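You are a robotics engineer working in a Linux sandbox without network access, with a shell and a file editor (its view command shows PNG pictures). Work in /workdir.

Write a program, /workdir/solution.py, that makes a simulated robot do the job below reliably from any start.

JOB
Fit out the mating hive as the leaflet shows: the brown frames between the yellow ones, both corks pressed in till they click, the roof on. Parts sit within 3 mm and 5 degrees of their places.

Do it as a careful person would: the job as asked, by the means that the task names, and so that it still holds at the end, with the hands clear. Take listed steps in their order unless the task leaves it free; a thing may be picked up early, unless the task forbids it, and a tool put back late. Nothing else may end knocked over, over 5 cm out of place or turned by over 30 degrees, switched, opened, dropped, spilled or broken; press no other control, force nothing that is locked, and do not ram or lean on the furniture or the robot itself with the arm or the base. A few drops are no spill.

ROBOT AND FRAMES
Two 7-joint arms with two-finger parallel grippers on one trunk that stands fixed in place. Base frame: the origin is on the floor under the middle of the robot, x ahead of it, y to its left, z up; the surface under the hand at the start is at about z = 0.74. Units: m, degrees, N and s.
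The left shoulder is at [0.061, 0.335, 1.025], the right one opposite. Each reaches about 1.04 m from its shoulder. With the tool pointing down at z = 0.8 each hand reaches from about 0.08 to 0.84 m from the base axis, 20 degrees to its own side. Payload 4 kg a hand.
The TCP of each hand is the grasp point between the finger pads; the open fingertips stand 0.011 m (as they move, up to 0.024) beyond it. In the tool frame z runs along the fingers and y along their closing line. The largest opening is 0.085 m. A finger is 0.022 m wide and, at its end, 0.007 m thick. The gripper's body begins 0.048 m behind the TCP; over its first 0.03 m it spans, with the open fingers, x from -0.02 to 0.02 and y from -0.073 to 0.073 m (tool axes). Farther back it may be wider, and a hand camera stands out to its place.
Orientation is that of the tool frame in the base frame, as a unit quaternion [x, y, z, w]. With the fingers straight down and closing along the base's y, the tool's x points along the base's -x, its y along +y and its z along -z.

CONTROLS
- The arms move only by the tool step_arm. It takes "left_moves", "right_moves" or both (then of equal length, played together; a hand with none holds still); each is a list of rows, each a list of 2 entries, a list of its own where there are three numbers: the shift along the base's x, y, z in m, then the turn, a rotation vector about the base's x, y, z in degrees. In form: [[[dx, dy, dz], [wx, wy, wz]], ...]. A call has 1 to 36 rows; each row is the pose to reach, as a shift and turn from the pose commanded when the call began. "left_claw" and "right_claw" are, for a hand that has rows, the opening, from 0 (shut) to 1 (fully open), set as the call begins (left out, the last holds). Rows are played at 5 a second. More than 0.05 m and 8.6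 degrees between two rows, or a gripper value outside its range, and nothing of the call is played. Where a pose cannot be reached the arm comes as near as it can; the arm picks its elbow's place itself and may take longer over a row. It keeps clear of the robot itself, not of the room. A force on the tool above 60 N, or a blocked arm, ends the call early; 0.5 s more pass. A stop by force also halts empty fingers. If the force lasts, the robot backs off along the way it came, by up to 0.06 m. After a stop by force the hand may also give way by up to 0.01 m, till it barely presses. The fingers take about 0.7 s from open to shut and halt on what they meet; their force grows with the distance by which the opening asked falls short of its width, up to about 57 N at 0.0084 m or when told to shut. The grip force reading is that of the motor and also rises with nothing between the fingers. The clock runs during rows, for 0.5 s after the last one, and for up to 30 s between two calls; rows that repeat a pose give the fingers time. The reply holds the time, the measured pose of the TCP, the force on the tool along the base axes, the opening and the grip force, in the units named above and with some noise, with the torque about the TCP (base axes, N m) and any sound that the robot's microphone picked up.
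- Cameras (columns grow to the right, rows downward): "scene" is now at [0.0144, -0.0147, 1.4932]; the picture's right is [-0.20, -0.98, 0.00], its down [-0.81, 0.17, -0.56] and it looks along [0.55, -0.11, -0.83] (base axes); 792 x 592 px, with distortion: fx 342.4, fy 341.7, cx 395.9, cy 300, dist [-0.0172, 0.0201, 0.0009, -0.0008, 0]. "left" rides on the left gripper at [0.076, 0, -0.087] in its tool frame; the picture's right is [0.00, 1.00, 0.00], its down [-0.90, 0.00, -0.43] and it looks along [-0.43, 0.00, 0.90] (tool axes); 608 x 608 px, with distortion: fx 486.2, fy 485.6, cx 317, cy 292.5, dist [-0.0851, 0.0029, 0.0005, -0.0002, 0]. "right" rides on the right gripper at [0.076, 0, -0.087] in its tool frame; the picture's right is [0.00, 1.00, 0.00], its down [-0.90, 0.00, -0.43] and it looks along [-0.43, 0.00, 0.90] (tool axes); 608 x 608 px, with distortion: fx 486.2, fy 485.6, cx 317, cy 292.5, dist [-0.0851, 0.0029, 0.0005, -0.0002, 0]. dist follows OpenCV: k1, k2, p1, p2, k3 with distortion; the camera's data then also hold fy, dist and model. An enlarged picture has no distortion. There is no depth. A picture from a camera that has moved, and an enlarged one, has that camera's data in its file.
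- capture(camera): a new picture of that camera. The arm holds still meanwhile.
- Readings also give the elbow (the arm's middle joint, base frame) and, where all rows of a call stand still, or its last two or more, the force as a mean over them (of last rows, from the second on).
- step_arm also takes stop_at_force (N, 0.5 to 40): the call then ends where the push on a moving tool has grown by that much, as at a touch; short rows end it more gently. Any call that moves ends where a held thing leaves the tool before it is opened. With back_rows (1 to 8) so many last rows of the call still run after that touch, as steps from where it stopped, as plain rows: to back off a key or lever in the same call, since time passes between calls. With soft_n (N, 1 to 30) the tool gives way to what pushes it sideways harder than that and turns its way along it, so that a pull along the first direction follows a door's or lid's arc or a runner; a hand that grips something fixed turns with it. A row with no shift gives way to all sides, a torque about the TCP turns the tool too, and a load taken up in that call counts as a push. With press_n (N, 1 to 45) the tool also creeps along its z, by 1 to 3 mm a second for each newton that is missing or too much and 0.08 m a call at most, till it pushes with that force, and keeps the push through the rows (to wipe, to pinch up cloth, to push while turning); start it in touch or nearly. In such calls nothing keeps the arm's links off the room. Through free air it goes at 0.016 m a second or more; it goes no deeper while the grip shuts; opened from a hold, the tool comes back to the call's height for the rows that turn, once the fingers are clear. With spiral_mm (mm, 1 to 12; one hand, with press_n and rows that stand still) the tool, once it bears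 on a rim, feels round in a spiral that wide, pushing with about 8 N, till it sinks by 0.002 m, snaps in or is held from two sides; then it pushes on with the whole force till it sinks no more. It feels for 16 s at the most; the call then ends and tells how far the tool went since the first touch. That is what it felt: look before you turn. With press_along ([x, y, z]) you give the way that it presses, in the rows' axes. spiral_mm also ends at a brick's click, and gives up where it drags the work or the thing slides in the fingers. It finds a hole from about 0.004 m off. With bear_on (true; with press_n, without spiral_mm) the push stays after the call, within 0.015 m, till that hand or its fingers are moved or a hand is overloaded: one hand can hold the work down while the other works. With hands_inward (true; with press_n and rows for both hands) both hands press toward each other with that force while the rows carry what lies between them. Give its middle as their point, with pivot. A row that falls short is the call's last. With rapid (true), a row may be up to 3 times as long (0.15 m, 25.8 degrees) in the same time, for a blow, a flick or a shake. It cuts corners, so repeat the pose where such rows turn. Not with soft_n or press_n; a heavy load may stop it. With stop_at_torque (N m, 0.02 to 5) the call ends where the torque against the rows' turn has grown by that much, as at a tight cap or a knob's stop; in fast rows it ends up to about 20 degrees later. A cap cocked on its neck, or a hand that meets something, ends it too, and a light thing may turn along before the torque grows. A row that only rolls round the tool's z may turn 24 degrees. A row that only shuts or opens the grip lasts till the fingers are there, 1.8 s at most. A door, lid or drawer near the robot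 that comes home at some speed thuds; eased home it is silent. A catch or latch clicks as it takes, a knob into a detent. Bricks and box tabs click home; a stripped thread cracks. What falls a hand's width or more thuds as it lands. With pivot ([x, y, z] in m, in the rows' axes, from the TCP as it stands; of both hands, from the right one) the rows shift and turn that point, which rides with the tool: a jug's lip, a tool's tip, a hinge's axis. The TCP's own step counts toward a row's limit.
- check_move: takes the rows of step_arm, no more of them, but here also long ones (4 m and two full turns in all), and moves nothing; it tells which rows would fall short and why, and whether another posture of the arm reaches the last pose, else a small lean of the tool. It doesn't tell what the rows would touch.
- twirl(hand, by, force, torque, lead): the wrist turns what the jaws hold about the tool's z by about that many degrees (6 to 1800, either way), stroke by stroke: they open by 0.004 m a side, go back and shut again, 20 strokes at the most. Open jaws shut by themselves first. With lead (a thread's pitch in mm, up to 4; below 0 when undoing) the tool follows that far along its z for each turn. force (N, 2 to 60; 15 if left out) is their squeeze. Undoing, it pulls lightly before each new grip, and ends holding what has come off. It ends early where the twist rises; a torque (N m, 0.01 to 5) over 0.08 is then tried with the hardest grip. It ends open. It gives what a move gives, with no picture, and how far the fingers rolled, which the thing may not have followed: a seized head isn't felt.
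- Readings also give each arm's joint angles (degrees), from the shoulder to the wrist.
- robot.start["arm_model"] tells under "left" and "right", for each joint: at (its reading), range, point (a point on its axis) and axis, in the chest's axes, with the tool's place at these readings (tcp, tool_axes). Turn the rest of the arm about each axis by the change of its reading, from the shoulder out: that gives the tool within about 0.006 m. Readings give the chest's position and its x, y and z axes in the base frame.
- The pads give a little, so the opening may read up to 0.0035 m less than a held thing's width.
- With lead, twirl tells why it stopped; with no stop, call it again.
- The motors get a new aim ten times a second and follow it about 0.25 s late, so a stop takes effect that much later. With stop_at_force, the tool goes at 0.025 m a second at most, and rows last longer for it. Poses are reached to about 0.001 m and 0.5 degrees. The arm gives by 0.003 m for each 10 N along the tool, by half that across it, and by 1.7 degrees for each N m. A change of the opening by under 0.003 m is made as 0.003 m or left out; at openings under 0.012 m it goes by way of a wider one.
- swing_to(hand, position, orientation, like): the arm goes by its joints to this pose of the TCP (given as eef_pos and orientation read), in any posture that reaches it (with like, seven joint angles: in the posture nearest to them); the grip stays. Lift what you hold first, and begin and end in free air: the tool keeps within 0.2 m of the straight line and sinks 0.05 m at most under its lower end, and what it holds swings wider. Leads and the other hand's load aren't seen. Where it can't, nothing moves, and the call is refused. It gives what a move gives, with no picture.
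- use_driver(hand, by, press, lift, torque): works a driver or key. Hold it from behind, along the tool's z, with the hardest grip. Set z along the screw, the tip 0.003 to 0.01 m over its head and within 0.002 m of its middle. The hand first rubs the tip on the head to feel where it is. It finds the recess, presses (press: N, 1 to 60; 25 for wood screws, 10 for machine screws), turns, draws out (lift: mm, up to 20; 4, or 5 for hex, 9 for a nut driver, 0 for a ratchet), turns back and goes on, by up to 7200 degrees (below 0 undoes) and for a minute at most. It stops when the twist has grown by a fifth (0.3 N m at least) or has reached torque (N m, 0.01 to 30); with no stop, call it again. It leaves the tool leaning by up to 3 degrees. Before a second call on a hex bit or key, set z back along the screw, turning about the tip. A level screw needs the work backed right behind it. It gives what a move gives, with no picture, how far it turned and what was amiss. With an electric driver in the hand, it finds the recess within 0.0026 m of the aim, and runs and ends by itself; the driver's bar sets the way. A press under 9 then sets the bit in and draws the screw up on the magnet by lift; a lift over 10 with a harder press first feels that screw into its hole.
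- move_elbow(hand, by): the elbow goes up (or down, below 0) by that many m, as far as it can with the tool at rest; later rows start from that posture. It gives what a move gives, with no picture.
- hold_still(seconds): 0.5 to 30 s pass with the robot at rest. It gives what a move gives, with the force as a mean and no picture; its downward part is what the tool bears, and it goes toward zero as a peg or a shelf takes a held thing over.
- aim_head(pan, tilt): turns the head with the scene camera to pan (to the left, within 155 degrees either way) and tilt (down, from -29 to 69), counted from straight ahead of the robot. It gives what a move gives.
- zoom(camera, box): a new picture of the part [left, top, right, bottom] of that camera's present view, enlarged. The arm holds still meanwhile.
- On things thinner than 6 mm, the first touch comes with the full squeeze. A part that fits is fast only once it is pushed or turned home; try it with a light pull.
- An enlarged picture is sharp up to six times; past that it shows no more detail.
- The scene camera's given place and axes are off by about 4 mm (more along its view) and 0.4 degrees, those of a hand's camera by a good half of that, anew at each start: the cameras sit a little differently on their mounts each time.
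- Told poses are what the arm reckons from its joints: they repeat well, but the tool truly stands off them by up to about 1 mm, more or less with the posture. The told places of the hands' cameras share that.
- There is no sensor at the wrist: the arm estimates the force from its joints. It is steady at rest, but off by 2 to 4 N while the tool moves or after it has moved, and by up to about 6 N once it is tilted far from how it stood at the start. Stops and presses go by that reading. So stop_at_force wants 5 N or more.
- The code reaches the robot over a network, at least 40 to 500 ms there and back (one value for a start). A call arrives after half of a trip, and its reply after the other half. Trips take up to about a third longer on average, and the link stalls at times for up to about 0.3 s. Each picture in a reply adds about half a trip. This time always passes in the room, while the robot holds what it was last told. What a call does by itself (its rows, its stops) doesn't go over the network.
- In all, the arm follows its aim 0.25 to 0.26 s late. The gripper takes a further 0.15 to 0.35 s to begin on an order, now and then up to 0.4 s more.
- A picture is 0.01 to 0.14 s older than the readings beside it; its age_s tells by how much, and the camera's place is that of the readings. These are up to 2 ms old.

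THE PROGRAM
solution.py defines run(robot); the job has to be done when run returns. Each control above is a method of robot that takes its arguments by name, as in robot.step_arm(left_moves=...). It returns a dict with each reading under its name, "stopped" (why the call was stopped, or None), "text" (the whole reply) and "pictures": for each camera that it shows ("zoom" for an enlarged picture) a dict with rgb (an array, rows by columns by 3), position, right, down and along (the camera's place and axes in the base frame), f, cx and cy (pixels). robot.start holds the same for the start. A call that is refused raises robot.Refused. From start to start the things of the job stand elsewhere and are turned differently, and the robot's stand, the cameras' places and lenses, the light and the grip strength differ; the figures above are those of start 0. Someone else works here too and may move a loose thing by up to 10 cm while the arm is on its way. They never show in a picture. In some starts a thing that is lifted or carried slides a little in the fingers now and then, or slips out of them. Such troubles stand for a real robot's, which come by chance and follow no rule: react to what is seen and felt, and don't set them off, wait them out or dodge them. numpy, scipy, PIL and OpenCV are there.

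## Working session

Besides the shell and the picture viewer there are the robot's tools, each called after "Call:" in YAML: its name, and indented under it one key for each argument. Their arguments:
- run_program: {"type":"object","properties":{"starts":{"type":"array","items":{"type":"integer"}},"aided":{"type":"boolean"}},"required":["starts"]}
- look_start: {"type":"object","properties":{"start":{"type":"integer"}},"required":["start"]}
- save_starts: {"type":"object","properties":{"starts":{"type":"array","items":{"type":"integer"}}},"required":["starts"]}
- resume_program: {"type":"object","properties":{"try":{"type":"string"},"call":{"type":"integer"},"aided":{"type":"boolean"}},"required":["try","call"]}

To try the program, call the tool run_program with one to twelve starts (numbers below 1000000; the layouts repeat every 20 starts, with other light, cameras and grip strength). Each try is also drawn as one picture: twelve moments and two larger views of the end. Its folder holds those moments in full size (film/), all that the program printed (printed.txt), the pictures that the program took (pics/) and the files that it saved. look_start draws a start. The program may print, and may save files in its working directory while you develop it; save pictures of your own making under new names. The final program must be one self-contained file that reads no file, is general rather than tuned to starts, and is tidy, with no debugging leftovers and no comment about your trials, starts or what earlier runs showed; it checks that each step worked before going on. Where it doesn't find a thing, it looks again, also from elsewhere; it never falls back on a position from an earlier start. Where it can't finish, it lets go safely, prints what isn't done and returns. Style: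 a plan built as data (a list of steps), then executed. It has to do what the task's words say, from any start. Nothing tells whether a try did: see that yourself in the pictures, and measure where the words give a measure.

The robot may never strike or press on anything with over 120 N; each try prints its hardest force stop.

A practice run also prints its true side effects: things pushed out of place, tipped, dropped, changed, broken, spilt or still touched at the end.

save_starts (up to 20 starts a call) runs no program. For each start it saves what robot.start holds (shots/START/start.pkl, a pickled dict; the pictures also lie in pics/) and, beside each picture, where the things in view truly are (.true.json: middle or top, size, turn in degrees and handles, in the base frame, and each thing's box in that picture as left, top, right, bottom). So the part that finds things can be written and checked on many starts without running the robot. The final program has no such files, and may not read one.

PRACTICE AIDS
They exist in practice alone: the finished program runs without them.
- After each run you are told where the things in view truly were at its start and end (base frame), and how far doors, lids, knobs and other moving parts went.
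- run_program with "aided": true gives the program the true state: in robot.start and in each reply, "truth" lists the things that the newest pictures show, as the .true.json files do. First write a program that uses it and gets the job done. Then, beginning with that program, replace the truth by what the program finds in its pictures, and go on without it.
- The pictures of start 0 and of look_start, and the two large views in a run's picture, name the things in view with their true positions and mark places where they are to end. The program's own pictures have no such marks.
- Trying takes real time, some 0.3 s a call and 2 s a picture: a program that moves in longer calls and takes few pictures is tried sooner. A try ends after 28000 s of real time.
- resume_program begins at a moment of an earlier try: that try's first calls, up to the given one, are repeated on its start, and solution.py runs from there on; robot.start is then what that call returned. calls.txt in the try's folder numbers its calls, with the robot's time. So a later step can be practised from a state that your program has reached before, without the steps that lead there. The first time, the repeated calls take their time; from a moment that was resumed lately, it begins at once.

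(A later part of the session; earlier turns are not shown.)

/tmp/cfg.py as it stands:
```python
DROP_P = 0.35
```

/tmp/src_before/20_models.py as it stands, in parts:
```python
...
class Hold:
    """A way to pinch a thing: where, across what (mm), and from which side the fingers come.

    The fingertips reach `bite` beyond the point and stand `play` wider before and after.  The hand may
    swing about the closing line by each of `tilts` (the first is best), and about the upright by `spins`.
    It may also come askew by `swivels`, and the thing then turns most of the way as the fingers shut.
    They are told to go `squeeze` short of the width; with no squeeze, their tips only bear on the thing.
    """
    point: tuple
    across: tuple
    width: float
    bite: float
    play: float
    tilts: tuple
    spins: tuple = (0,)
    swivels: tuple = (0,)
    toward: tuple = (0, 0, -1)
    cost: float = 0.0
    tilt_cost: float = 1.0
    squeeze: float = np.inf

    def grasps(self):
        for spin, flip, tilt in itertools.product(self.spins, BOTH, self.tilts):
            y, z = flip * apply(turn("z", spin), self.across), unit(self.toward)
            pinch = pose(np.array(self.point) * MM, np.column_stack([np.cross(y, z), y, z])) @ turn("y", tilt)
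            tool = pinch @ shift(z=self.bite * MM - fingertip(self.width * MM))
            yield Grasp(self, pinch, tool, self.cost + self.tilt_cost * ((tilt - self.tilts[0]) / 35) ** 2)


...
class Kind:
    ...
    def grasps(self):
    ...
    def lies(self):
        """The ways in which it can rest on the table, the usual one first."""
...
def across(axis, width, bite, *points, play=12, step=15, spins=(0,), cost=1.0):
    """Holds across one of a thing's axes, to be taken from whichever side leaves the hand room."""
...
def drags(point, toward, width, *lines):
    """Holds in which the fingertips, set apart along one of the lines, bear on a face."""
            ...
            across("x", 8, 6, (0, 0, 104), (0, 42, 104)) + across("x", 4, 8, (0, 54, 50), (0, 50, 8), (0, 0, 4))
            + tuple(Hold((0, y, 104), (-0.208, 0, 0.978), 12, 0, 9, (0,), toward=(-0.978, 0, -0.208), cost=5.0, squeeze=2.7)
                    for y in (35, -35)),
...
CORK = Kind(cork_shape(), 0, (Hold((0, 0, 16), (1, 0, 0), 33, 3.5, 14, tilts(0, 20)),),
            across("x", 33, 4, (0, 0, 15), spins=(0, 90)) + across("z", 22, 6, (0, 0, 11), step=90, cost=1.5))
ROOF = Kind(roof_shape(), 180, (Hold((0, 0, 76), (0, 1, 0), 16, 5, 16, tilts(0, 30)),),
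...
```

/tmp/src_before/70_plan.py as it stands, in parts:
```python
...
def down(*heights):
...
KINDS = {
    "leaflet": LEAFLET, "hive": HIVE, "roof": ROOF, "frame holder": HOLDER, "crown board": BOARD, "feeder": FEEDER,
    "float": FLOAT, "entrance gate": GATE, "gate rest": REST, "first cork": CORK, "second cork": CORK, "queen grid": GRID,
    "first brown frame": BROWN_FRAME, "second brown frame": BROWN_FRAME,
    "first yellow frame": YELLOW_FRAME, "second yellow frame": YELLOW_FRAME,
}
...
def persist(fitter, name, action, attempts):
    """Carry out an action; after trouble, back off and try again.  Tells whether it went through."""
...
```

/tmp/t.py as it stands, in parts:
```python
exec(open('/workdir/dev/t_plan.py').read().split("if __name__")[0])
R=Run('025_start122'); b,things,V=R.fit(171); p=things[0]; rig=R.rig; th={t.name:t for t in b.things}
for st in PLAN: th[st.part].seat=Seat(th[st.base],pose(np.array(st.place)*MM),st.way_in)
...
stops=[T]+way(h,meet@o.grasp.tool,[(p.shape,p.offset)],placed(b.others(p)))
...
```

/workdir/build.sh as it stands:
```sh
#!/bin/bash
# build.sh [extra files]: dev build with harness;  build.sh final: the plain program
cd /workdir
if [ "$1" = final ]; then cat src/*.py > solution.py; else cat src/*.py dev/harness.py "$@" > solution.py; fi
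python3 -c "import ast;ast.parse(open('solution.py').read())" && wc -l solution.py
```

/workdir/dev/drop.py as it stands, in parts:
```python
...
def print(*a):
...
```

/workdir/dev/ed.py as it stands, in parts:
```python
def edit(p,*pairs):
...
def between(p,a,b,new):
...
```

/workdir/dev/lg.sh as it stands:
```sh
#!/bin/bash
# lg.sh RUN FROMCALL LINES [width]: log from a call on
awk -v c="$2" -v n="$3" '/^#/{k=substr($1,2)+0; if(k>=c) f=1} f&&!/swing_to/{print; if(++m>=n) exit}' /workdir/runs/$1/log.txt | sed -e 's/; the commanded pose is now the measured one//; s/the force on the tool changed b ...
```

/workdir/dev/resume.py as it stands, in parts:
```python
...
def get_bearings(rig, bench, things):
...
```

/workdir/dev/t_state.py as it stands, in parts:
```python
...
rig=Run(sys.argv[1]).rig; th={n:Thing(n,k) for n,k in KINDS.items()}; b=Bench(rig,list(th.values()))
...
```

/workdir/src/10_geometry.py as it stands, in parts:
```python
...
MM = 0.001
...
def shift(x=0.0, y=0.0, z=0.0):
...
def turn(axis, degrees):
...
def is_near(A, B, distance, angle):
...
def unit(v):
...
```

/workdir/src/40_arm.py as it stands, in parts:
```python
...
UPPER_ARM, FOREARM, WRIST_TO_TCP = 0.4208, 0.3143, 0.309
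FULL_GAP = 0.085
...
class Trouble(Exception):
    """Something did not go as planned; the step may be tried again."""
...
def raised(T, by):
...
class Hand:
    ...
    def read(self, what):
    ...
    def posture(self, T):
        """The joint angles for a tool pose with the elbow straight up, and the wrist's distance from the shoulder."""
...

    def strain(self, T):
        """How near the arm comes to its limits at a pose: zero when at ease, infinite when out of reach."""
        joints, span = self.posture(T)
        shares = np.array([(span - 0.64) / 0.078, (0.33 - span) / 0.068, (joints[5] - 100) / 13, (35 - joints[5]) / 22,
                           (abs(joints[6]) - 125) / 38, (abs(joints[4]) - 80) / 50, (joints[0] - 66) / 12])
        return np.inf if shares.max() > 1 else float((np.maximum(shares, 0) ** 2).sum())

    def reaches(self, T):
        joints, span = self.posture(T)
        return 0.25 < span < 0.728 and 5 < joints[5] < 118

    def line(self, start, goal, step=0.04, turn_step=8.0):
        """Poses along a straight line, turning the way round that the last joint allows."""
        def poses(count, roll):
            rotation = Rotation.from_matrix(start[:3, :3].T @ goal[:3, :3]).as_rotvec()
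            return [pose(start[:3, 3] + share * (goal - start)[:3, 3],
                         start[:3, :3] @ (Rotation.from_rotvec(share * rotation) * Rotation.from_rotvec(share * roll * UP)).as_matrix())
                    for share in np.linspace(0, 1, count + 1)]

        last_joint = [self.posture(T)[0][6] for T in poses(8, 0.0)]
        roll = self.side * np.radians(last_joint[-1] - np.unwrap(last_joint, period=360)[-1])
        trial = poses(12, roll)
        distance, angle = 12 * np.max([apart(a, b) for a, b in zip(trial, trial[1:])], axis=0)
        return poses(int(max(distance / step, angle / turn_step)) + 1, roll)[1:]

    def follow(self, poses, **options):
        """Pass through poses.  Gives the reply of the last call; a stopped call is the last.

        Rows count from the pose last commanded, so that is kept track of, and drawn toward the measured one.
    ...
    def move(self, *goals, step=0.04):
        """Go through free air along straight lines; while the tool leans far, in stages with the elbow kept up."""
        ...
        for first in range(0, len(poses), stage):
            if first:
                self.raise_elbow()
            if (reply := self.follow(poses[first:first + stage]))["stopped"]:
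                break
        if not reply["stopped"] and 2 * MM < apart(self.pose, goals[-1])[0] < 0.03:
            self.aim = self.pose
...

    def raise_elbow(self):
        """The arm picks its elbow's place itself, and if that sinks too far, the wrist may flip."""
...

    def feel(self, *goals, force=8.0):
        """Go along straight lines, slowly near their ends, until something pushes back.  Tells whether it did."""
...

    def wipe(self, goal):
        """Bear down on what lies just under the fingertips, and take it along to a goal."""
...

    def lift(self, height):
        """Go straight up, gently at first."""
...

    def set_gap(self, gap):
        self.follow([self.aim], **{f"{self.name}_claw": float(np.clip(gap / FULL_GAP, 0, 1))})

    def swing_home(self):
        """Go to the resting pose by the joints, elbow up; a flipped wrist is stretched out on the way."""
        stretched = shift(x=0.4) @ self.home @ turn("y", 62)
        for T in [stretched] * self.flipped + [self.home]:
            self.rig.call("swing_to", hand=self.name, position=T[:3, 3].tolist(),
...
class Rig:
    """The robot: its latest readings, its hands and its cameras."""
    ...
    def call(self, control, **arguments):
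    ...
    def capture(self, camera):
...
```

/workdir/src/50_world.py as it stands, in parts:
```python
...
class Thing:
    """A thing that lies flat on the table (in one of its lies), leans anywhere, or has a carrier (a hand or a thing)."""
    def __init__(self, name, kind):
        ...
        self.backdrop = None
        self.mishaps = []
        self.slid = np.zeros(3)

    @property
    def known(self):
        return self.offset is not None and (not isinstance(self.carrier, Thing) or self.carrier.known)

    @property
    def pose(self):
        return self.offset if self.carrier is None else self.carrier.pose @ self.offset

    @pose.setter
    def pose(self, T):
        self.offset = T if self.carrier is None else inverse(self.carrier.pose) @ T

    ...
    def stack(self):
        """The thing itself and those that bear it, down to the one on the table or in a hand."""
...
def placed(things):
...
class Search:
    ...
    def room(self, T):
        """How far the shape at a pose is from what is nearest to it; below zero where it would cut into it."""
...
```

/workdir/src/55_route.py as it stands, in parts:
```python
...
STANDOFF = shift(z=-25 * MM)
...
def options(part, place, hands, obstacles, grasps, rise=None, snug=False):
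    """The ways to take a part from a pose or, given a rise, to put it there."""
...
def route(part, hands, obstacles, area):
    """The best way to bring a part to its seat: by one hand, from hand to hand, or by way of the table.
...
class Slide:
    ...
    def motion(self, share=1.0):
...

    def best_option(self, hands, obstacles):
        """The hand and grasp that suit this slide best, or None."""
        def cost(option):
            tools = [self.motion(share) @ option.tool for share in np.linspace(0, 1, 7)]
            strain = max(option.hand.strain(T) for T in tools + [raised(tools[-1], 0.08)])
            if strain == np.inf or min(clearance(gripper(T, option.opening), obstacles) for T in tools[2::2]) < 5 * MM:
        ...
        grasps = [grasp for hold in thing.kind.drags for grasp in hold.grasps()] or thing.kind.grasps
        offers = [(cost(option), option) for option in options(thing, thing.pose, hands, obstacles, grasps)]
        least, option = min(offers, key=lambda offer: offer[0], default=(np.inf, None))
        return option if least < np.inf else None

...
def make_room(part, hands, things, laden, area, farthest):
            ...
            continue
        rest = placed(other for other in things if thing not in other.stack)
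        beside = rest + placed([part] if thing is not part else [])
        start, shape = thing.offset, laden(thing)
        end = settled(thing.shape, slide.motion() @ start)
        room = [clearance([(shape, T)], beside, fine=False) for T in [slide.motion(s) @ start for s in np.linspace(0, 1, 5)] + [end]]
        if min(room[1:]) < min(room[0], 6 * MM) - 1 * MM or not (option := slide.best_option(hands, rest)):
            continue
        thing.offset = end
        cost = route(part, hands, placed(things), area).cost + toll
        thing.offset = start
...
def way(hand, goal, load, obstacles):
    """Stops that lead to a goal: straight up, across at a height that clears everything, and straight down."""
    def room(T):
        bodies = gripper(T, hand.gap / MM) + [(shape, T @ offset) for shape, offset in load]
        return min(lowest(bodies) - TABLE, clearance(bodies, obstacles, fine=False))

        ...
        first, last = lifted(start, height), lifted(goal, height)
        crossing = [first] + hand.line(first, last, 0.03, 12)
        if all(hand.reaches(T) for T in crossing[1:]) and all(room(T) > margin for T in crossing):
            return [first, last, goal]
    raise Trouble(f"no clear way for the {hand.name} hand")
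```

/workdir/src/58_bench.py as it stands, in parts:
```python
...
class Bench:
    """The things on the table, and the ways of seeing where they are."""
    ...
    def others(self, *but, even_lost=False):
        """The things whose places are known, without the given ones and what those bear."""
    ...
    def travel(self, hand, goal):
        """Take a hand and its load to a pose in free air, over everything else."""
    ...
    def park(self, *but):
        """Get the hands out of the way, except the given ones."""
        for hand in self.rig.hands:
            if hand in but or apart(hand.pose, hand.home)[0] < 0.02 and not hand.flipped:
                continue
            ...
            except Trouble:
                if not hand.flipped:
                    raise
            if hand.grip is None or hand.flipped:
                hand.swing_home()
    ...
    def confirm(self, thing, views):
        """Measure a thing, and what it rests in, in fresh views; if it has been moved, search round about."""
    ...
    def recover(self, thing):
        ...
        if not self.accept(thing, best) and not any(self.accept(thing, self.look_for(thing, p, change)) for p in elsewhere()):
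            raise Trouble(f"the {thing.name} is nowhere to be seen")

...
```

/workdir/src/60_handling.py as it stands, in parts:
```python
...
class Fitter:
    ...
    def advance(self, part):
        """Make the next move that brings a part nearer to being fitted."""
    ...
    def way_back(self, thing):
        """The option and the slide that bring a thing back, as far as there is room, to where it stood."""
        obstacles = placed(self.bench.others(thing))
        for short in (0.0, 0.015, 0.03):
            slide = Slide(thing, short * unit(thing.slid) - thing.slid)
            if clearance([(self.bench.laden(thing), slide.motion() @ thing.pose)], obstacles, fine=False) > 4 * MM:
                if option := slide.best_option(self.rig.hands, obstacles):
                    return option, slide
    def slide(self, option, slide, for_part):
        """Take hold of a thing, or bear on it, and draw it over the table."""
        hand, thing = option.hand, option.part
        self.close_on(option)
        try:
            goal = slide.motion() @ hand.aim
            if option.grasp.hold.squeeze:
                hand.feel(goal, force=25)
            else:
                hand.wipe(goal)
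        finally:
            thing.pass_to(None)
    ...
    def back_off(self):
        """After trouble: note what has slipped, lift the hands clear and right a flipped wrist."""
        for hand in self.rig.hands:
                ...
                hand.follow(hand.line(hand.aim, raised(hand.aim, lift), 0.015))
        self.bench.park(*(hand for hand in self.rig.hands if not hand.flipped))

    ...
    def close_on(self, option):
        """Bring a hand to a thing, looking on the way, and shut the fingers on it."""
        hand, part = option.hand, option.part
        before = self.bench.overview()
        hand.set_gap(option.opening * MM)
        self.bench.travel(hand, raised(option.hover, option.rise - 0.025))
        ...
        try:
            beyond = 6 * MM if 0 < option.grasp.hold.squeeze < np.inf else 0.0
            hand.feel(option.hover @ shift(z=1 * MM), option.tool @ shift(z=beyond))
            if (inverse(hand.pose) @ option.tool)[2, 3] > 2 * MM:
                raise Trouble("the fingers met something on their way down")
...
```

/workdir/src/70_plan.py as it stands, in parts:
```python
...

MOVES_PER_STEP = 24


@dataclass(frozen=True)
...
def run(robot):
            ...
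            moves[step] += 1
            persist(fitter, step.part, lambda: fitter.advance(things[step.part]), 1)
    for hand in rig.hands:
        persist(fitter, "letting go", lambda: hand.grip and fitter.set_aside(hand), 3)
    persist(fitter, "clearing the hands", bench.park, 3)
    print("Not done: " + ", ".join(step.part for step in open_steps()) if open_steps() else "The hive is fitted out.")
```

```bash
cd /workdir && sed -i 's/R.fit(171)/R.fit(170)/' /tmp/t.py && python3 /tmp/t.py 2>&1 | tail -32
```

```text
H 8.1 r66:1.9+0.0(0,45,8) l10:0.3+2.9d6
H 6.2 carryr(0,45,8) l10:0.3+2.9d6
0 [685. 190. 944.] [ 0.9  -0.16 -0.41] [ 59.  65.  -0.  50.  74.  62. -16.] 0.67 0.1
1 [668. 178. 944.] [ 0.94 -0.09 -0.33] [ 59.  61.  -0.  64.  87.  59. -27.] 0.63 0.0
2 [651. 167. 943.] [ 0.97 -0.02 -0.26] [ 60.  59.  -0.  76. 100.  59. -37.] 0.58 0.2
3 [634. 155. 943.] [ 0.98  0.06 -0.18] [ 60.  57.  -0.  86. 112.  62. -45.] 0.54 0.4
4 [617. 143. 942.] [ 0.98  0.14 -0.11] [ 59.  57.  -0.  95. 123.  67. -52.] 0.50 0.7
5 [600. 131. 941.] [ 0.97  0.23 -0.05] [ 58.  57.  -0. 103. 133.  74. -56.] 0.46 inf
6 [583. 119. 941.] [0.95 0.32 0.01] [ 57.  58.  -0. 110. 142.  82. -59.] 0.43 inf
7 [566. 107. 940.] [0.91 0.41 0.06] [ 54.  60.  -0. 117. 150.  90. -59.] 0.40 inf
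8 [549.  95. 940.] [0.86 0.5  0.1 ] [ 50.  62.  -0. 122. 160.  99. -56.] 0.37 inf
9 [533.  84. 939.] [0.8  0.59 0.13] [ 46.  64.  -0. 126. 170. 107. -51.] 0.35 inf
10 [516.  72. 939.] [0.73 0.67 0.14] [  40.   66.   -0.  129. -177.  113.  -43.] 0.33 inf
11 [499.  60. 938.] [0.65 0.74 0.15] [  34.   67.   -0.  132. -163.  117.  -32.] 0.32 inf
12 [482.  48. 938.] [0.56 0.81 0.15] [  27.   67.   -0.  133. -149.  116.  -21.] 0.31 inf
13 [465.  36. 937.] [0.47 0.87 0.13] [  21.   67.   -0.  134. -135.  113.  -12.] 0.30 inf
14 [448.  24. 937.] [0.38 0.92 0.11] [  14.   65.   -0.  134. -124.  107.   -5.] 0.31 1.2
15 [431.  12. 936.] [0.28 0.96 0.07] [   9.   63.   -0.  133. -114.  101.   -0.] 0.31 0.6
16 [414.   0. 936.] [0.18 0.98 0.02] [   5.   60.   -0.  132. -105.   95.    2.] 0.31 0.3
17 [397. -11. 935.] [ 0.09  1.   -0.03] [  2.  57.  -0. 131. -97.  89.   3.] 0.32 0.1
18 [380. -23. 935.] [-0.    1.   -0.09] [ -0.  53.  -0. 130. -90.  85.   3.] 0.33 0.0
19 [380. -23. 935.] [ 0.    1.   -0.09] [ -0.  53.  -0. 130. -90.  85.   3.] 0.33 0.0
```

```bash
cd /workdir && cat dev/explib.py | cut -c1-220; for r in runs/017* runs/018* runs/019*; do echo $r; head -c 900 $r/printed.txt; done 2>/dev/null | cut -c1-170 | head -70
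```

```text
import numpy as np, json
from scipy.spatial.transform import Rotation as Rot
def rz(d): return Rot.from_euler('z',d,degrees=True).as_matrix()
def down(phi, tilt=0):
    """tool x toward azimuth phi; tilt>0 swings tool z toward tool x"""
    R=rz(phi)@np.diag([1.,-1,-1])
    return R@Rot.from_euler('y',tilt,degrees=True).as_matrix()
CAMP=np.array([0.076,0,-0.087]); CAMZ=np.array([-0.4314,0,0.9022])
class X:
    def __init__(s,robot): s.robot=robot; s.r=robot.start; s.n=0; s.log=[]
    def pose(s,side): return np.array(s.r[side+'_eef_pos']),Rot.from_quat(s.r[side+'_orientation']).as_matrix()
    def call(s,name,**kw):
        r=getattr(s.robot,name)(**kw); s.n+=1
        if 'left_eef_pos' in r: s.r=r
        return r
    def move(s,side,p,R=None,claw=None,step=0.04,**kw):
        p0,R0=s.pose(side)
        if R is None: R=R0
        d=np.array(p)-p0; w=Rot.from_matrix(R@R0.T).as_rotvec(degrees=True)
        n=int(max(np.linalg.norm(d)/step,np.linalg.norm(w)/8,1))+1
        rows=[[list(d*(i+1)/n),list(w*(i+1)/n)] for i in range(n)]
        a={side+'_moves':rows[:36]}
        if claw is not None: a[side+'_claw']=claw
        r=s.call('step_arm',**a,**kw)
        p1,R1=s.pose(side)
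        print(s.n,'move',side,np.round(p,3),'err',np.round((p1-p)*1000,1),np.round(Rot.from_matrix(R1@R.T).as_rotvec(degrees=True),1),r['stopped'],r[side+'_joint angles'],r[side+'_wrist_force'],r[side+'_finger_gap'])
        return r
    def look(s,side,t,dist,phi,tilt=0):
        R=down(phi,tilt); p=np.array(t)-R@CAMZ*dist-R@CAMP
        s.move(side,p,R)
    def snap(s,side,tag,box=None):
        r=s.call('capture',camera=side) if box is None else s.call('zoom',camera=side,box=box)
        print(s.n,'pic',tag,side,box)
        return r
runs/017_start3
0 15 0 lean out 0.00 z 770.3 770.1 771.8 gap 0.0 0.0
0 30 0 lean out 0.00 z 770.3 769.7 772.0 gap 0.0 0.0
12 15 0 lean out 0.21 z 766.6 766.4 770.8 gap 0.0 0.0
0 15 10.5 lean out 0.00 z 770.2 769.9 770.6 gap 11.2 10.1
12 25 10.5 lean out 0.21 z 767.0 766.3 767.6 gap 12.2 12.2
-8 20 0 lean out -0.14 z 777.9 771.3 771.5 gap 0.0 0.0
runs/018_start3
[([0.444, 0.114, 0.882], 89)] gap 12.2 12 0 10.5 lean out 0.21 z 766.7 766.6 768.0 gap 12.2 12.2
[([0.444, 0.115, 0.875], 89)] gap 12.2 12 15 9 lean out 0.21 z 767.0 766.7 767.9 gap 12.2 12.2
[([0.443, 0.118, 0.743], 89)] gap 8.6 18 0 9 lean out 0.31 z 767.7 767.9 769.7 gap 12.2 8.6
[([0.443, 0.118, 0.876], 89)] gap 13.0 18 15 10.5 lean out 0.31 z 766.7 765.2 766.7 gap 13.0 13.0
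[([0.443, 0.119, 0.743], 89)] gap 10.8 24 0 10.5 lean out 0.41 z 768.1 768.2 767.6 gap 10.8 10.8
[([0.442, 0.119, 0.875], 88)] gap 11.9 8 15 10.5 lean out 0.14 z 767.8 767.2 768.8 gap 11.9 11.9
[([0.441, 0.126, 0.743], 89)] gap 7.6 18 15 7 lean out 0.31 z 767.9 766.3 769.9 gap 0.4 7.6
runs/019_start0
[104] queen grid: DEV DROP 
[133] queen grid: the fingers did not close on it 
[150] queen grid: the fingers did not close on it 
[167] queen grid: the fingers did not close on it 
[184] queen grid: the fingers did not close on it 
[201] queen grid: the fingers did not close on it 
[218] queen grid: the fingers did not close on it 
[235] queen grid: the fingers did not close on it 
[252] queen grid: the fingers did not close on it 
[269] queen grid: the fingers did not close on it 
[272] Not done: queen grid, feeder, float, first brown frame, seco 
runs/019_start3
[105] queen grid: DEV DROP 
[130] queen grid: the queen grid is not where it was 
[158] queen grid: the fingers did not close on it 
[167] queen grid: it lies elsewhere than was thought 
[175] queen grid: it lies elsewhere than was thought 
[183] queen grid: it lies elsewhere than was thought 
[195] queen grid: the first cork is not where it was 
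[205] queen grid: the hand met something on its way down 
[206] queen grid: no hand can bring it to its place 
[208] Not done: queen grid, feeder, float, first brown frame, seco 
runs/019_start6
[105] queen grid: DEV DROP 
[134] queen grid: the fingers did not close on it 
[151] queen grid: the fingers did not close on it 
[168] queen grid: the fingers did not close on it 
[185] queen grid: the fingers did not close on it 
[202] queen grid: the fingers did not close on it 
[219] queen grid: the fingers did not close on it 
[236] queen grid: the fingers did not close on it 
[253] queen grid: the fingers did not close on it 
[270] queen grid: the fingers did not close on it 
[273] Not done: queen grid, feeder, float, first brown frame, seco 
```

```bash
cd /workdir && dev/lg.sh 025_start123 190 14 190; python3 dev/show.py 025_start123 3 420 p195 p181 p255 2>&1 | tail -3
```

```text
#192 t416 R n36 d(1.2,1.2,-123.1) force=8.0 at(634,-42,794) err(0.4,-0.0,0.2) 0.2deg F(-0,0,-0) gap20.5 j(15,59,-14,60,1,61,-6)
#193 t417 R n1 d(-0.1,0.0,-1.5) force=8.0 at(634,-42,793) err(0.2,-0.1,0.4) 0.2deg F(0,0,0) gap20.5
   fit60 tol1.5 queen grid 0.68 mv0.6/0.2 e(0.0,0.6,1.0)/-4.3
#196 t422 R n17 d(-1.4,5.3,-29.9) force=8.0 at(634,-37,767) err(1.4,-0.2,4.6) 0.3deg F(-1,-1,6) gap20.8
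#197 t424 R n1 d(0.0,0.0,0.0) claw=0.11 at(636,-37,771) err(3.1,-0.5,7.5) 0.5deg F(-1,3,0) gap9.9 STOP row 1 (right hand): the held thing left the tool
#198 t425 R n1 d(0.0,0.0,0.0) claw=0.25 at(635,-37,770) err(-0.5,0.0,-1.3) 0.0deg F(-1,2,-2) gap20.8
#199 t426 R n3 d(-1.5,-4.9,22.3)  at(634,-42,793) err(0.1,0.0,-0.2) 0.3deg F(-1,2,-2) gap20.8
PRINT queen grid: the fingers did not close on it
#200 t429 R n9 d(0.0,0.0,123.6)  at(634,-42,916) err(0.1,0.7,-0.3) 0.1deg F(-1,1,-1) gap20.8 j(16,52,-14,50,0,77,-8)
===== queen grid cpu 118
  > take queen grid right cost 8.7 (0, 35, 104) tilt 11 strain 4.6 crowd 0.0 drop 0 swivel 0
#201 t434 R n19 d(-354.2,-507.8,203.3)  at(279,-550,1120) err(-0.6,0.0,-0.3) 0.3deg F(1,1,-1) gap20.8 j(-32,-1,13,94,0,87,25)
#205 t437 R n1 d(0.0,0.0,0.0) claw=0.25 at(280,-550,1120) err(0.0,0.0,0.0) 0.0deg F(1,1,-1) gap20.8
#206 t441 R n19 d(354.5,507.4,-201.9)  at(634,-42,918) err(0.1,0.1,0.1) 0.2deg F(0,-0,-1) gap20.8 j(17,52,-13,50,-1,77,-7)
```

View /tmp/show.png

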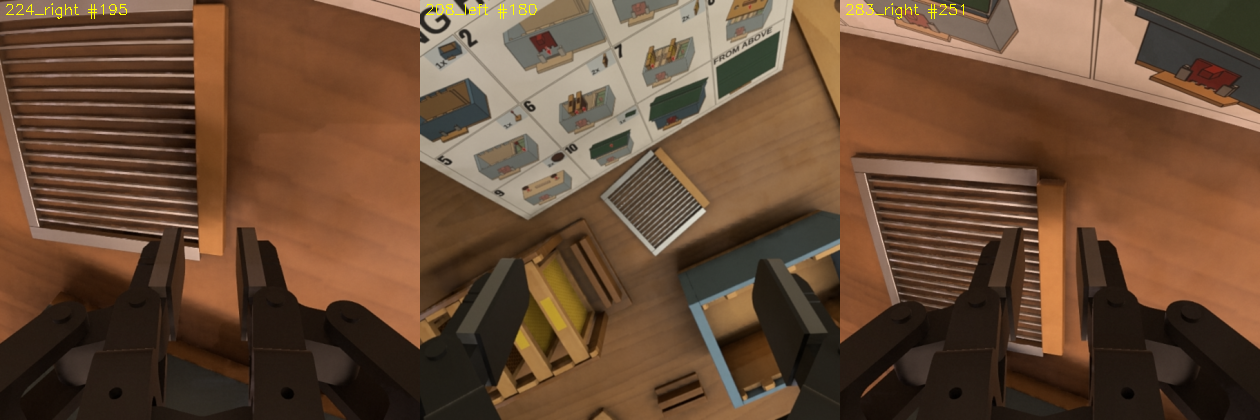

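```bash
cd /workdir && cat > /tmp/e.py <<'E'
exec(open('dev/ed.py').read())
edit('src/40_arm.py',
('''    @property
    def flipped(self):
        """Whether the wrist is bent the wrong way, so that the joints soon meet their stops."""
        return bool(self.read("joint angles")[5] < 0)
''','''    @property
    def sag(self):
        """How far the elbow, whose place the arm picks itself, is below its highest place."""
        return self.shoulder[2] + UPPER_ARM * np.cos(np.radians(self.posture(self.pose)[0][1])) - self.read("elbow")[2]

    @property
    def tangled(self):
        """Whether the wrist is bent the wrong way, the elbow hangs down or a joint is at its stop."""
        joints = self.read("joint angles")
        return bool(joints[5] < 0 or self.sag > 0.3 or np.abs(joints).max() > 173)
'''),
('''    def reaches(self, T):
        joints, span = self.posture(T)
        return 0.25 < span < 0.728 and 5 < joints[5] < 118

''',''),
('''    def follow(self, poses, **options):''','''    def arc(self, start, goal):
        """Poses along which all joints turn evenly."""
        def tool(joints):
            around, upper, _, elbow, roll, bend, spin = joints * (-self.side, 1, 1, 1, self.side, 1, self.side)
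            return (pose(self.shoulder) @ turn("z", around) @ turn("y", upper) @ shift(z=UPPER_ARM) @ turn("y", elbow)
                    @ shift(z=FOREARM) @ turn("z", roll) @ turn("y", bend) @ turn("z", spin + 180) @ shift(z=WRIST_TO_TCP))

        first, last = self.posture(start)[0], self.posture(goal)[0]
        return [tool(joints) for joints in np.linspace(first, last, int(np.abs(last - first).max() / 7) + 2)[1:-1]] + [goal]

    def follow(self, poses, **options):'''),
('''            if first:
                self.raise_elbow()
            if (reply := self.follow(poses[first:first + stage]))["stopped"]:
                break
''','''            if first and self.sag > 0.06:
                with suppress(Trouble):
                    self.rig.call("move_elbow", hand=self.name, by=float(min(self.sag, 0.4)))
            reply = self.follow(poses[first:first + stage])
            if reply["stopped"] or not is_near(self.pose, poses[:first + stage][-1], 0.01, 3):
                break
'''),
('for T in [stretched] * self.flipped + [self.home]:','for T in [stretched] * bool(self.read("joint angles")[5] < 0) + [self.home]:'),
('elbow up; a flipped wrist is stretched out on the way','elbow up; a wrist that is bent the wrong way is stretched first'))
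between('src/40_arm.py','    def raise_elbow(self):','    def feel(self','')
edit('src/58_bench.py',
('< 0.02 and not hand.flipped:','< 0.02 and not hand.tangled:'),('                if not hand.flipped:','                if not hand.tangled:'),('is None or hand.flipped:','is None or hand.tangled:'),
('''            raise Trouble(f"the {thing.name} is nowhere to be seen")''','''            thing.vain_searches += 1
            raise Trouble(f"the {thing.name} is nowhere to be seen")'''))
edit('src/50_world.py',('        self.mishaps = []\n','        self.mishaps = []\n        self.vain_searches = 0\n'))
edit('src/60_handling.py',
('lift the hands clear and right a flipped wrist','lift the hands clear and untangle the arms'),('if not hand.flipped))','if not hand.tangled))'),
('''        hand, thing = option.hand, option.part
        self.close_on(option)
        try:
''','''        hand, thing = option.hand, option.part
        try:
            self.close_on(option)
        except Trouble:
            thing.mishaps.append(option)
            raise
        try:
'''))
edit('src/70_plan.py',
('MOVES_PER_STEP = 24\n','MOVES_PER_STEP = 24\nSEARCHES_PER_THING = 2\n'),
('''            persist(fitter, step.part, lambda: fitter.advance(things[step.part]), 1)
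''','''            persist(fitter, step.part, lambda: fitter.advance(things[step.part]), 1)
            if any(thing.lost and thing.vain_searches >= SEARCHES_PER_THING for thing in things.values()):
                break
'''))
edit('src/55_route.py',
('''        crossing = [first] + hand.line(first, last, 0.03, 12)
        if all(hand.reaches(T) for T in crossing[1:]) and all(room(T) > margin for T in crossing):
            return [first, last, goal]
''','''        crossing, stops = hand.line(first, last, 0.03, 12), [last]
        if any(hand.strain(T) == np.inf for T in crossing[:-1]):
            crossing = stops = hand.arc(first, last)
        if hand.strain(last) < np.inf and all(room(T) > margin for T in [first] + crossing):
            return [first, *stops, goal]
'''),
('''    """Stops that lead to a goal: straight up, across at a height that clears everything, and straight down."""''',
'''    """Stops that lead to a goal: straight up, across at a height that clears everything, and straight down.

    The crossing is straight where the arm allows that.
    """'''),
('''    def best_option(self, hands, obstacles):
        """The hand and grasp that suit this slide best, or None."""
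''','''    def best_option(self, hands, obstacles, load):
        """The hand and grasp that suit this slide best, or None.  The load is what the thing bears."""
'''),
('options(thing, thing.pose, hands, obstacles, grasps)]','options(thing, thing.pose, hands, obstacles + load, grasps)]'),
('''        return option if least < np.inf else None''','''        return option if least < 12 else None'''),
('''        rest = placed(other for other in things if thing not in other.stack)
''','''        rest = placed(other for other in things if thing not in other.stack)
        load = placed(other for other in things + [part] if thing in other.stack[1:])
'''),
('slide.best_option(hands, rest))','slide.best_option(hands, rest, load))'),
('cost = route(part, hands, placed(things), area).cost + toll','cost = route(part, hands, placed(things), area).cost + toll + option.discredit'))
edit('src/60_handling.py',
('''        obstacles = placed(self.bench.others(thing))
        for short in''','''        obstacles = placed(self.bench.others(thing))
        load = placed(other for other in self.bench.others() if thing in other.stack[1:])
        for short in'''),
('slide.best_option(self.rig.hands, obstacles)','slide.best_option(self.rig.hands, obstacles, load)'))
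E
python3 /tmp/e.py && grep -n "reaches\|flipped" src/*.py dev/*.py | cut -c1-140; export OMP_NUM_THREADS=1 OPENBLAS_NUM_THREADS=1; python3 /tmp/t.py 2>&1 | tail -40 | awk 'NR%3==0'; python3 dev/t_state.py 025_start123 808 second_cork 2>&1 | tail -3
```

```text
src/40_arm.py:226:        """An enlarged scene picture that reaches `radius` above and below a point."""
dev/final_024.py:1110:    def flipped(self):
dev/final_024.py:1144:    def reaches(self, T):
dev/final_024.py:1228:        """Go to the resting pose by the joints, elbow up; a flipped wrist is stretched out on the way."""
dev/final_024.py:1230:        for T in [stretched] * self.flipped + [self.home]:
dev/final_024.py:1266:        """An enlarged scene picture that reaches `radius` above and below a point."""
dev/final_024.py:1811:        if all(hand.reaches(T) for T in crossing[1:]) and all(room(T) > margin for T in crossing):
dev/final_024.py:1862:            if hand in but or apart(hand.pose, hand.home)[0] < 0.02 and not hand.flipped:
dev/final_024.py:1867:                if not hand.flipped:
dev/final_024.py:1869:            if hand.grip is None or hand.flipped:
dev/final_024.py:2176:        """After trouble: note what has slipped, lift the hands clear and right a flipped wrist."""
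dev/final_024.py:2184:        self.bench.park(*(hand for hand in self.rig.hands if not hand.flipped))
20 [ 576.    8. 1018.] [ 0.23 -0.13 -0.97] [40. 40. -0. 55. 14. 79. -3.] 0.65 0.0
23 [ 534.  -12. 1003.] [ 0.06 -0.05 -1.  ] [36. 37. -0. 62.  4. 80. -8.] 0.63 0.0
26 [490. -24. 997.] [-0.1   0.05 -0.99] [ 32.  34.  -0.  68.  -6.  81. -12.] 0.61 0.0
29 [ 448.  -29. 1002.] [-0.23  0.18 -0.96] [ 28.  31.  -0.  74. -16.  82. -17.] 0.59 0.0
32 [ 411.  -28. 1015.] [-0.33  0.32 -0.89] [ 24.  29.  -0.  81. -26.  82. -22.] 0.56 0.0
35 [ 383.  -22. 1038.] [-0.39  0.47 -0.79] [ 20.  26.  -0.  87. -36.  83. -26.] 0.54 0.0
38 [ 363.  -14. 1066.] [-0.4   0.63 -0.67] [ 16.  23.  -0.  94. -46.  84. -31.] 0.51 0.0
41 [ 354.   -8. 1099.] [-0.36  0.76 -0.53] [ 12.  20.  -0. 100. -56.  85. -36.] 0.48 0.0
44 [ 354.   -5. 1134.] [-0.28  0.88 -0.39] [  8.  17.  -0. 107. -66.  85. -40.] 0.45 0.0
47 [ 364.  -10. 1170.] [-0.16  0.96 -0.24] [  4.  14.  -0. 113. -76.  86. -45.] 0.42 0.0
50 [ 380.  -23. 1205.] [ 0.    1.   -0.09] [ -0.  11.  -0. 119. -86.  87. -50.] 0.38 0.0
53 [ 380.  -23. 1089.] [ 0.    1.   -0.09] [ -0.  26.  -0. 129. -88.  85. -25.] 0.33 0.0
56 [380. -23. 973.] [ 0.    1.   -0.09] [ -0.  46.  -0. 131. -90.  85.  -3.] 0.32 0.1
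NONE 1s
ROOM 20.0 None 8s
```

```bash
cd /workdir && cat > /tmp/e.py <<'E'
exec(open('dev/ed.py').read())
between('src/40_arm.py','    def strain(self, T):','    def line(self','''    def exertion(self, T):
        """For each of the arm's limits, a number that is zero where it begins to tell at a pose and one where it is met."""
        joints, span = self.posture(T)
        return np.array([(span - 0.64) / 0.078, (0.33 - span) / 0.068, (joints[5] - 100) / 13, (35 - joints[5]) / 22,
                         (abs(joints[6]) - 125) / 38, (abs(joints[4]) - 80) / 50, (joints[0] - 66) / 12])

    def strain(self, T):
        """A cost for coming near the arm's limits: zero when at ease, infinite when out of reach."""
        shares = self.exertion(T)
        return np.inf if shares.max() > 1 else float((np.maximum(shares, 0) ** 2).sum())

    def reaches(self, T):
        return self.exertion(T).max() < 1.13

''')
edit('src/55_route.py',
('''        if any(hand.strain(T) == np.inf for T in crossing[:-1]):
            crossing = stops = hand.arc(first, last)
        if hand.strain(last) < np.inf and all(''','''        if not all(map(hand.reaches, crossing)):
            crossing = stops = [raised(T, max(0.0, height - T[2, 3])) for T in hand.arc(first, last)]
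        if hand.reaches(last) and all('''),
('''            tools = [self.motion(share) @ option.tool for share in np.linspace(0, 1, 7)]
''','''            if (option.place @ option.alike)[2, :3] @ unit(option.grasp.hold.toward) > -0.75 or option.crowding == np.inf:
                return np.inf
            tools = [self.motion(share) @ option.tool for share in np.linspace(0, 1, 7)]
'''))
edit('src/20_models.py',
('''across("z", 22, 6, (0, 0, 11), step=90, cost=1.5))''','''across("z", 22, 6, (0, 0, 11), step=90, cost=1.5),
            drags((0, 0, 22), (0, 0, -1), 0, (1, 0, 0)) + drags((0, 0, 0), (0, 0, 1), 0, (1, 0, 0))
            + drags((16.5, 0, 15), (-1, 0, 0), 8, (0, 1, 0)) + drags((16.5, 0, 15), (-1, 0, 0), 0, (0, 0, 1)))'''))
E
python3 /tmp/e.py; export OMP_NUM_THREADS=1 OPENBLAS_NUM_THREADS=1; python3 /tmp/t.py 2>&1 | tail -40 | awk 'NR%4==0'; python3 dev/t_state.py 025_start123 808 second_cork 2>&1 | tail -3
```

```text
15 [ 548.  -56. 1025.] [ 0.13 -0.42 -0.9 ] [42. 43. -0. 52. 24. 96.  3.] 0.66 0.1
19 [ 471.  -93. 1025.] [-0.16 -0.35 -0.92] [ 37.  39.  -0.  59.  11. 102.  -3.] 0.64 0.0
23 [ 396. -106. 1025.] [-0.41 -0.21 -0.89] [ 32.  35.  -0.  68.  -3. 104. -10.] 0.61 0.1
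27 [ 334.  -99. 1025.] [-0.6  0.  -0.8] [ 27.  32.  -0.  79. -16. 103. -17.] 0.57 0.0
31 [ 292.  -76. 1025.] [-0.7   0.25 -0.67] [ 22.  30.  -0.  90. -30.  99. -22.] 0.52 0.0
35 [ 275.  -48. 1025.] [-0.69  0.51 -0.52] [ 16.  30.  -0. 101. -43.  93. -24.] 0.47 0.0
39 [ 285.  -23. 1025.] [-0.57  0.74 -0.36] [ 11.  31.  -0. 111. -57.  88. -22.] 0.42 0.0
43 [ 318.  -10. 1025.] [-0.36  0.91 -0.22] [  6.  33.  -0. 120. -71.  85. -18.] 0.38 0.0
47 [ 367.  -18. 1025.] [-0.08  0.99 -0.11] [  1.  36.  -0. 129. -85.  85. -14.] 0.33 0.0
51 [380. -23. 935.] [ 0.    1.   -0.09] [ -0.  53.  -0. 130. -90.  85.   3.] 0.33 0.0
NONE 1s
ROOM 6.0 ('second cork', 'l18:0.5+0.0(16.5,0,15)', array([-17.,  31.,   0.]), 0) 30s
```

```bash
cd /workdir && cat > /tmp/exp3.py <<'E'


def _run(robot):
    class Proxy:
        def __getattr__(s, k): return getattr(robot, k)
    p = Proxy(); r = robot.hold_still(seconds=0.5); p.start = dict(r, pictures=robot.capture(camera="scene")["pictures"])
    rig = Rig(p); rig.scene = rig.capture("scene")
    things = {n: Thing(n, k) for n, k in KINDS.items()}; bench = Bench(rig, list(things.values())); get_bearings(rig, bench, things)
    g = things["queen grid"]; h = rig.hands[1]; bench.park()
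    if not g.flat: g.lie = g.kind.lies[1]
    def tz():
        rig.capture("scene"); return [t["centre"][2] for t in TRUTH["now"] if t["name"] == "queen grid"]
    first = True
    for tilt, cmd, press, y, play in TRIALS:
        up = np.sign(g.pose[2, 0]); s, c = np.sin(np.radians(tilt)), np.cos(np.radians(tilt))
        hold = Hold((0, y, 104), (-s * up, 0, c), 12, 0, play, (0,), toward=(-c * up, 0, -s))
        grasp = min(hold.grasps(), key=lambda G: h.strain(g.pose @ G.tool))
        h.set_gap((12 + play) * MM)
        if first: bench.travel(h, raised(g.pose @ grasp.tool @ STANDOFF, 0.03)); first = False
        h.move(g.pose @ grasp.tool @ STANDOFF)
        bench.confirm(g, [rig.capture(h.name)])
        tool = g.pose @ grasp.tool
        h.feel(tool @ shift(z=-0.024), tool @ shift(z=6 * MM)); z0 = h.pose[2, 3]
        if press:
            h.follow([h.aim] * 5, press_n=press, press_along=[0, 0, -1]); h.aim = h.pose; z1 = h.pose[2, 3]
            r = h.follow([h.aim] * 8, press_n=press, press_along=[0, 0, -1], right_claw=cmd * MM / FULL_GAP); h.aim = h.pose
        else:
            z1 = z0; r = h.follow([h.aim], right_claw=cmd * MM / FULL_GAP)
        g1, z2 = h.gap, h.pose[2, 3]; low = h.pose
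        h.follow(h.line(h.aim, raised(h.aim, 0.02), 0.005)); g2 = h.gap; z = tz()
        if z and z[0] > 0.755: h.feel(low)
        h.set_gap((12 + play) * MM); h.move(h.aim @ STANDOFF)
        builtins.print(tilt, cmd, press, y, play, "z %.1f %.1f %.1f gap %.1f %.1f" % (z0 / MM, z1 / MM, z2 / MM, g1 / MM, g2 / MM), "OK" if z and z[0] > 0.755 else "-")
TRIALS = [(t, c, p, y, 9) for t, c, p in ((12, 10.8, 0), (12, 10.2, 0), (12, 9.3, 0), (12, 10.5, 15), (12, 9.3, 15), (6, 10.5, 0), (6, 10.5, 15), (18, 10.5, 15), (0, 10.5, 15), (12, 10.5, 30)) for y in (0, 35)]
E
python3 dev/resume.py 025_start123 181 roof /tmp/exp3.py
```

```text
2706 solution.py
found ['queen grid'] 0.8400787684836973
```

Call:
resume_program:
  try: "025_start123"
  call: 181
  aided: true

```text
start 123: the program ran to its end; ended at 709 s after 245 calls; force stops 0; side effects: none; picture: runs/026_start123/film.png
truly, at the start (base frame, m): mating hive middle [0.451, -0.072, 0.802], turned -91.0 degrees; foundation frame middle [0.593, 0.232, 0.811], turned -87.0 degrees; comb frame middle [0.587, 0.332, 0.811], turned -87.0 degrees; comb frame middle [0.59, 0.282, 0.811], turned -87.0 degrees; foundation frame middle [0.596, 0.182, 0.811], turned -87.0 degrees; queen grid middle [0.599, 0.141, 0.807], turned -87.0 degrees; syrup feeder middle [0.327, 0.403, 0.79], turned 151.0 degrees; feeder float middle [0.359, 0.244, 0.791], turned 109.0 degrees; entrance gate middle [0.296, -0.014, 0.745], turned 148.0 degrees; crown board middle [0.712, -0.338, 0.752], turned -180.0 degrees; hive roof middle [0.36, -0.377, 0.781], turned -90.0 degrees; feed hole cork middle [0.276, -0.085, 0.751], turned -83.0 degrees; feed hole cork middle [0.301, -0.185, 0.751], turned -121.0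 degrees; gate rest middle [0.36, 0.115, 0.753], turned -90.0 degrees; frame holder middle [0.593, 0.242, 0.802], turned -87.0 degrees
truly, at the end (base frame, m): mating hive middle [0.451, -0.072, 0.802], turned -91.0 degrees; foundation frame middle [0.593, 0.232, 0.811], turned -86.0 degrees; comb frame middle [0.587, 0.332, 0.811], turned -86.0 degrees; comb frame middle [0.59, 0.282, 0.811], turned -86.0 degrees; foundation frame middle [0.596, 0.183, 0.811], turned -86.0 degrees; queen grid middle [0.639, 0.055, 0.743], turned -69.0 degrees; syrup feeder middle [0.327, 0.403, 0.79], turned 151.0 degrees; feeder float middle [0.359, 0.244, 0.791], turned 109.0 degrees; entrance gate middle [0.383, -0.04, 0.783], turned -91.0 degrees; crown board middle [0.712, -0.338, 0.752], turned -180.0 degrees; hive roof middle [0.36, -0.377, 0.781], turned -90.0 degrees; feed hole cork middle [0.276, -0.085, 0.751], turned -83.0 degrees; feed hole cork middle [0.301, -0.185, 0.751], turned -121.0 degrees; leaflet middle [0.825, 0.002, 0.873], turned -85.0 degrees; frame holder middle [0.593, 0.242, 0.802], turned -86.0 degrees; gate rest middle [0.359, 0.115, 0.753], turned -91.0 degrees
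12 10.8 0 0 9 z 767.4 767.4 768.8 gap 12.4 10.9 -
12 10.8 0 35 9 z 769.4 769.4 771.1 gap 10.9 10.9 -
12 10.2 0 0 9 z 767.7 767.7 771.2 gap 9.9 9.9 -
12 10.2 0 35 9 z 767.5 767.5 771.0 gap 12.4 9.9 -
12 9.3 0 0 9 z 767.2 767.2 770.6 gap 8.7 8.4 -
12 9.3 0 35 9 z 767.3 767.3 770.9 gap 9.3 8.7 -
12 10.5 15 0 9 z 767.7 767.3 768.4 gap 12.4 12.4 -
12 10.5 15 35 9 z 767.3 767.3 768.4 gap 12.4 12.4 -
12 9.3 15 0 9 z 767.2 767.2 768.6 gap 12.4 12.4 -
12 9.3 15 35 9 z 767.6 767.3 768.5 gap 12.4 12.4 -
6 10.5 0 0 9 z 769.2 769.2 772.0 gap 10.5 10.5 -
6 10.5 0 35 9 z 769.4 769.4 772.0 gap 10.5 10.5 -
6 10.5 15 0 9 z 769.4 768.8 771.3 gap 9.3 12.4 -
6 10.5 15 35 9 z 769.4 768.8 772.1 gap 10.9 10.9 -
18 10.5 15 0 9 z 768.2 766.2 767.1 gap 12.7 12.7 -
18 10.5 15 35 9 z 768.1 766.7 767.2 gap 12.7 12.7 -
0 10.5 15 0 9 z 770.6 770.1 772.0 gap 10.5 9.9 -
0 10.5 15 35 9 z 770.7 769.8 771.2 gap 11.2 10.5 -
12 10.5 30 0 9 z 767.6 767.2 768.4 gap 12.4 12.4 -
12 10.5 30 35 9 z 767.5 767.2 768.1 gap 12.4 12.4 -
```

```bash
cd /workdir && cat > /tmp/e.py <<'E'
exec(open('dev/ed.py').read())
between('src/40_arm.py','    def wipe(self, goal):','    def lift(self','''    def bear_down(self, poses, **options):
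        """Pass through poses while pressing on what lies just under the fingertips."""
        self.follow(poses, press_n=14, press_along=[0, 0, -1], **options)
        self.aim = self.pose

''')
between('src/40_arm.py','    def set_gap(self, gap):','    def swing_home','''    def set_gap(self, gap, bearing_down=False):
        claw = {f"{self.name}_claw": float(np.clip(gap / FULL_GAP, 0, 1))}
        if bearing_down:
            self.bear_down([self.aim] * 5)
            self.bear_down([self.aim] * 8, **claw)
        else:
            self.follow([self.aim], **claw)

''')
edit('src/60_handling.py',
('                hand.wipe(goal)\n','                hand.bear_down([hand.aim] * 6 + hand.line(hand.aim, goal, 6 * MM, 5))\n'),
('''            beyond = 6 * MM if 0 < option.grasp.hold.squeeze < np.inf else 0.0
            hand.feel(option.hover @ shift(z=1 * MM), option.tool @ shift(z=beyond))
''','''            hand.feel(option.hover @ shift(z=1 * MM), option.tool)
'''),
('''        hand, part = option.hand, option.part
        hand.set_gap(max(0.0, option.grasp.hold.width - option.grasp.hold.squeeze) * MM)
''','''        hand, part, hold = option.hand, option.part, option.grasp.hold
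        hand.set_gap(max(0.0, hold.width - hold.squeeze) * MM, bearing_down=0 < hold.squeeze < np.inf)
'''))
edit('src/20_models.py',('(-0.208, 0, 0.978), 12, 0, 9, (0,), toward=(-0.978, 0, -0.208)','(-0.242, 0, 0.9703), 12, 0, 9, (0,), toward=(-0.9703, 0, -0.242)'),
('''    They are told to go `squeeze` short of the width; with no squeeze, their tips only bear on the thing.
''','''    For a narrow ledge they bear down and go only `squeeze` short of the width; with no squeeze they just bear down.
'''))
E
python3 /tmp/e.py; grep -n "squeeze" src/55_route.py | cut -c1-170; python3 dev/resume.py 025_start123 181 queen_grid
```

```text
58:        return not hold.squeeze or -min(2.5, hold.squeeze / 2) < gap / MM - hold.width < 2.5 + min(abs(self.swivel), 12) / 2
86:        floor = TABLE + (2 if self.grasp.hold.squeeze == np.inf else -1) * MM
2676 solution.py
found ['queen grid'] 0.8400787684836973
```

Call:
resume_program:
  try: "025_start123"
  call: 181
  aided: true

```text
start 123: the program ran to its end; ended at 484 s after 60 calls; force stops 0; side effects: none; picture: runs/027_start123/film.png
truly, at the start (base frame, m): mating hive middle [0.451, -0.072, 0.802], turned -91.0 degrees; foundation frame middle [0.593, 0.232, 0.811], turned -87.0 degrees; comb frame middle [0.587, 0.332, 0.811], turned -87.0 degrees; comb frame middle [0.59, 0.282, 0.811], turned -87.0 degrees; foundation frame middle [0.596, 0.182, 0.811], turned -87.0 degrees; queen grid middle [0.599, 0.141, 0.807], turned -87.0 degrees; syrup feeder middle [0.327, 0.403, 0.79], turned 151.0 degrees; feeder float middle [0.359, 0.244, 0.791], turned 109.0 degrees; entrance gate middle [0.296, -0.014, 0.745], turned 148.0 degrees; crown board middle [0.712, -0.338, 0.752], turned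 -180.0 degrees; hive roof middle [0.36, -0.377, 0.781], turned -90.0 degrees; feed hole cork middle [0.276, -0.085, 0.751], turned -83.0 degrees; feed hole cork middle [0.301, -0.185, 0.751], turned -121.0 degrees; gate rest middle [0.36, 0.115, 0.753], turned -90.0 degrees; frame holder middle [0.593, 0.242, 0.802], turned -87.0 degrees
truly, at the end (base frame, m): mating hive middle [0.451, -0.072, 0.802], turned -91.0 degrees; queen grid middle [0.466, -0.119, 0.807], turned 89.0 degrees; syrup feeder middle [0.327, 0.403, 0.79], turned 151.0 degrees; feeder float middle [0.359, 0.244, 0.791], turned 109.0 degrees; entrance gate middle [0.383, -0.04, 0.783], turned -91.0 degrees; crown board middle [0.712, -0.338, 0.752], turned -180.0 degrees; hive roof middle [0.36, -0.377, 0.781], turned -90.0 degrees; feed hole cork middle [0.276, -0.085, 0.751], turned -83.0 degrees; feed hole cork middle [0.301, -0.185, 0.751], turned -121.0 degrees; gate rest middle [0.359, 0.115, 0.753], turned -91.0 degrees; leaflet middle [0.819, 0.001, 0.873], turned -85.0 degrees; frame holder middle [0.593, 0.242, 0.802], turned -87.0 degrees
CRASH (dev stop)
```

```bash
cd /workdir && printf 'DROP_P = 0\nGIVEN_UP.add("queen grid")\n' > /tmp/cfg.py && python3 dev/resume.py 025_start123 808 second_cork dev/drop.py /tmp/cfg.py
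```

```text
2722 solution.py
found ['second cork'] 0.6119365974356081
```

Call:
resume_program:
  try: "025_start123"
  call: 808
  aided: true

```text
start 123: the program ran to its end; ended at 2297 s after 336 calls; force stops 0; side effects: none; picture: runs/028_start123/film.png
truly, at the start (base frame, m): mating hive middle [0.451, -0.072, 0.802], turned -91.0 degrees; foundation frame middle [0.593, 0.232, 0.811], turned -87.0 degrees; comb frame middle [0.587, 0.332, 0.811], turned -87.0 degrees; comb frame middle [0.59, 0.282, 0.811], turned -87.0 degrees; foundation frame middle [0.596, 0.182, 0.811], turned -87.0 degrees; queen grid middle [0.599, 0.141, 0.807], turned -87.0 degrees; syrup feeder middle [0.327, 0.403, 0.79], turned 151.0 degrees; feeder float middle [0.359, 0.244, 0.791], turned 109.0 degrees; entrance gate middle [0.296, -0.014, 0.745], turned 148.0 degrees; crown board middle [0.712, -0.338, 0.752], turned -180.0 degrees; hive roof middle [0.36, -0.377, 0.781], turned -90.0 degrees; feed hole cork middle [0.276, -0.085, 0.751], turned -83.0 degrees; feed hole cork middle [0.301, -0.185, 0.751], turned -121.0 degrees; gate rest middle [0.36, 0.115, 0.753], turned -90.0 degrees; frame holder middle [0.593, 0.242, 0.802], turned -87.0 degrees
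truly, at the end (base frame, m): 
[327] GIVEN UP crown board 
[327] GIVEN UP second cork 
[327] GIVEN UP roof
```

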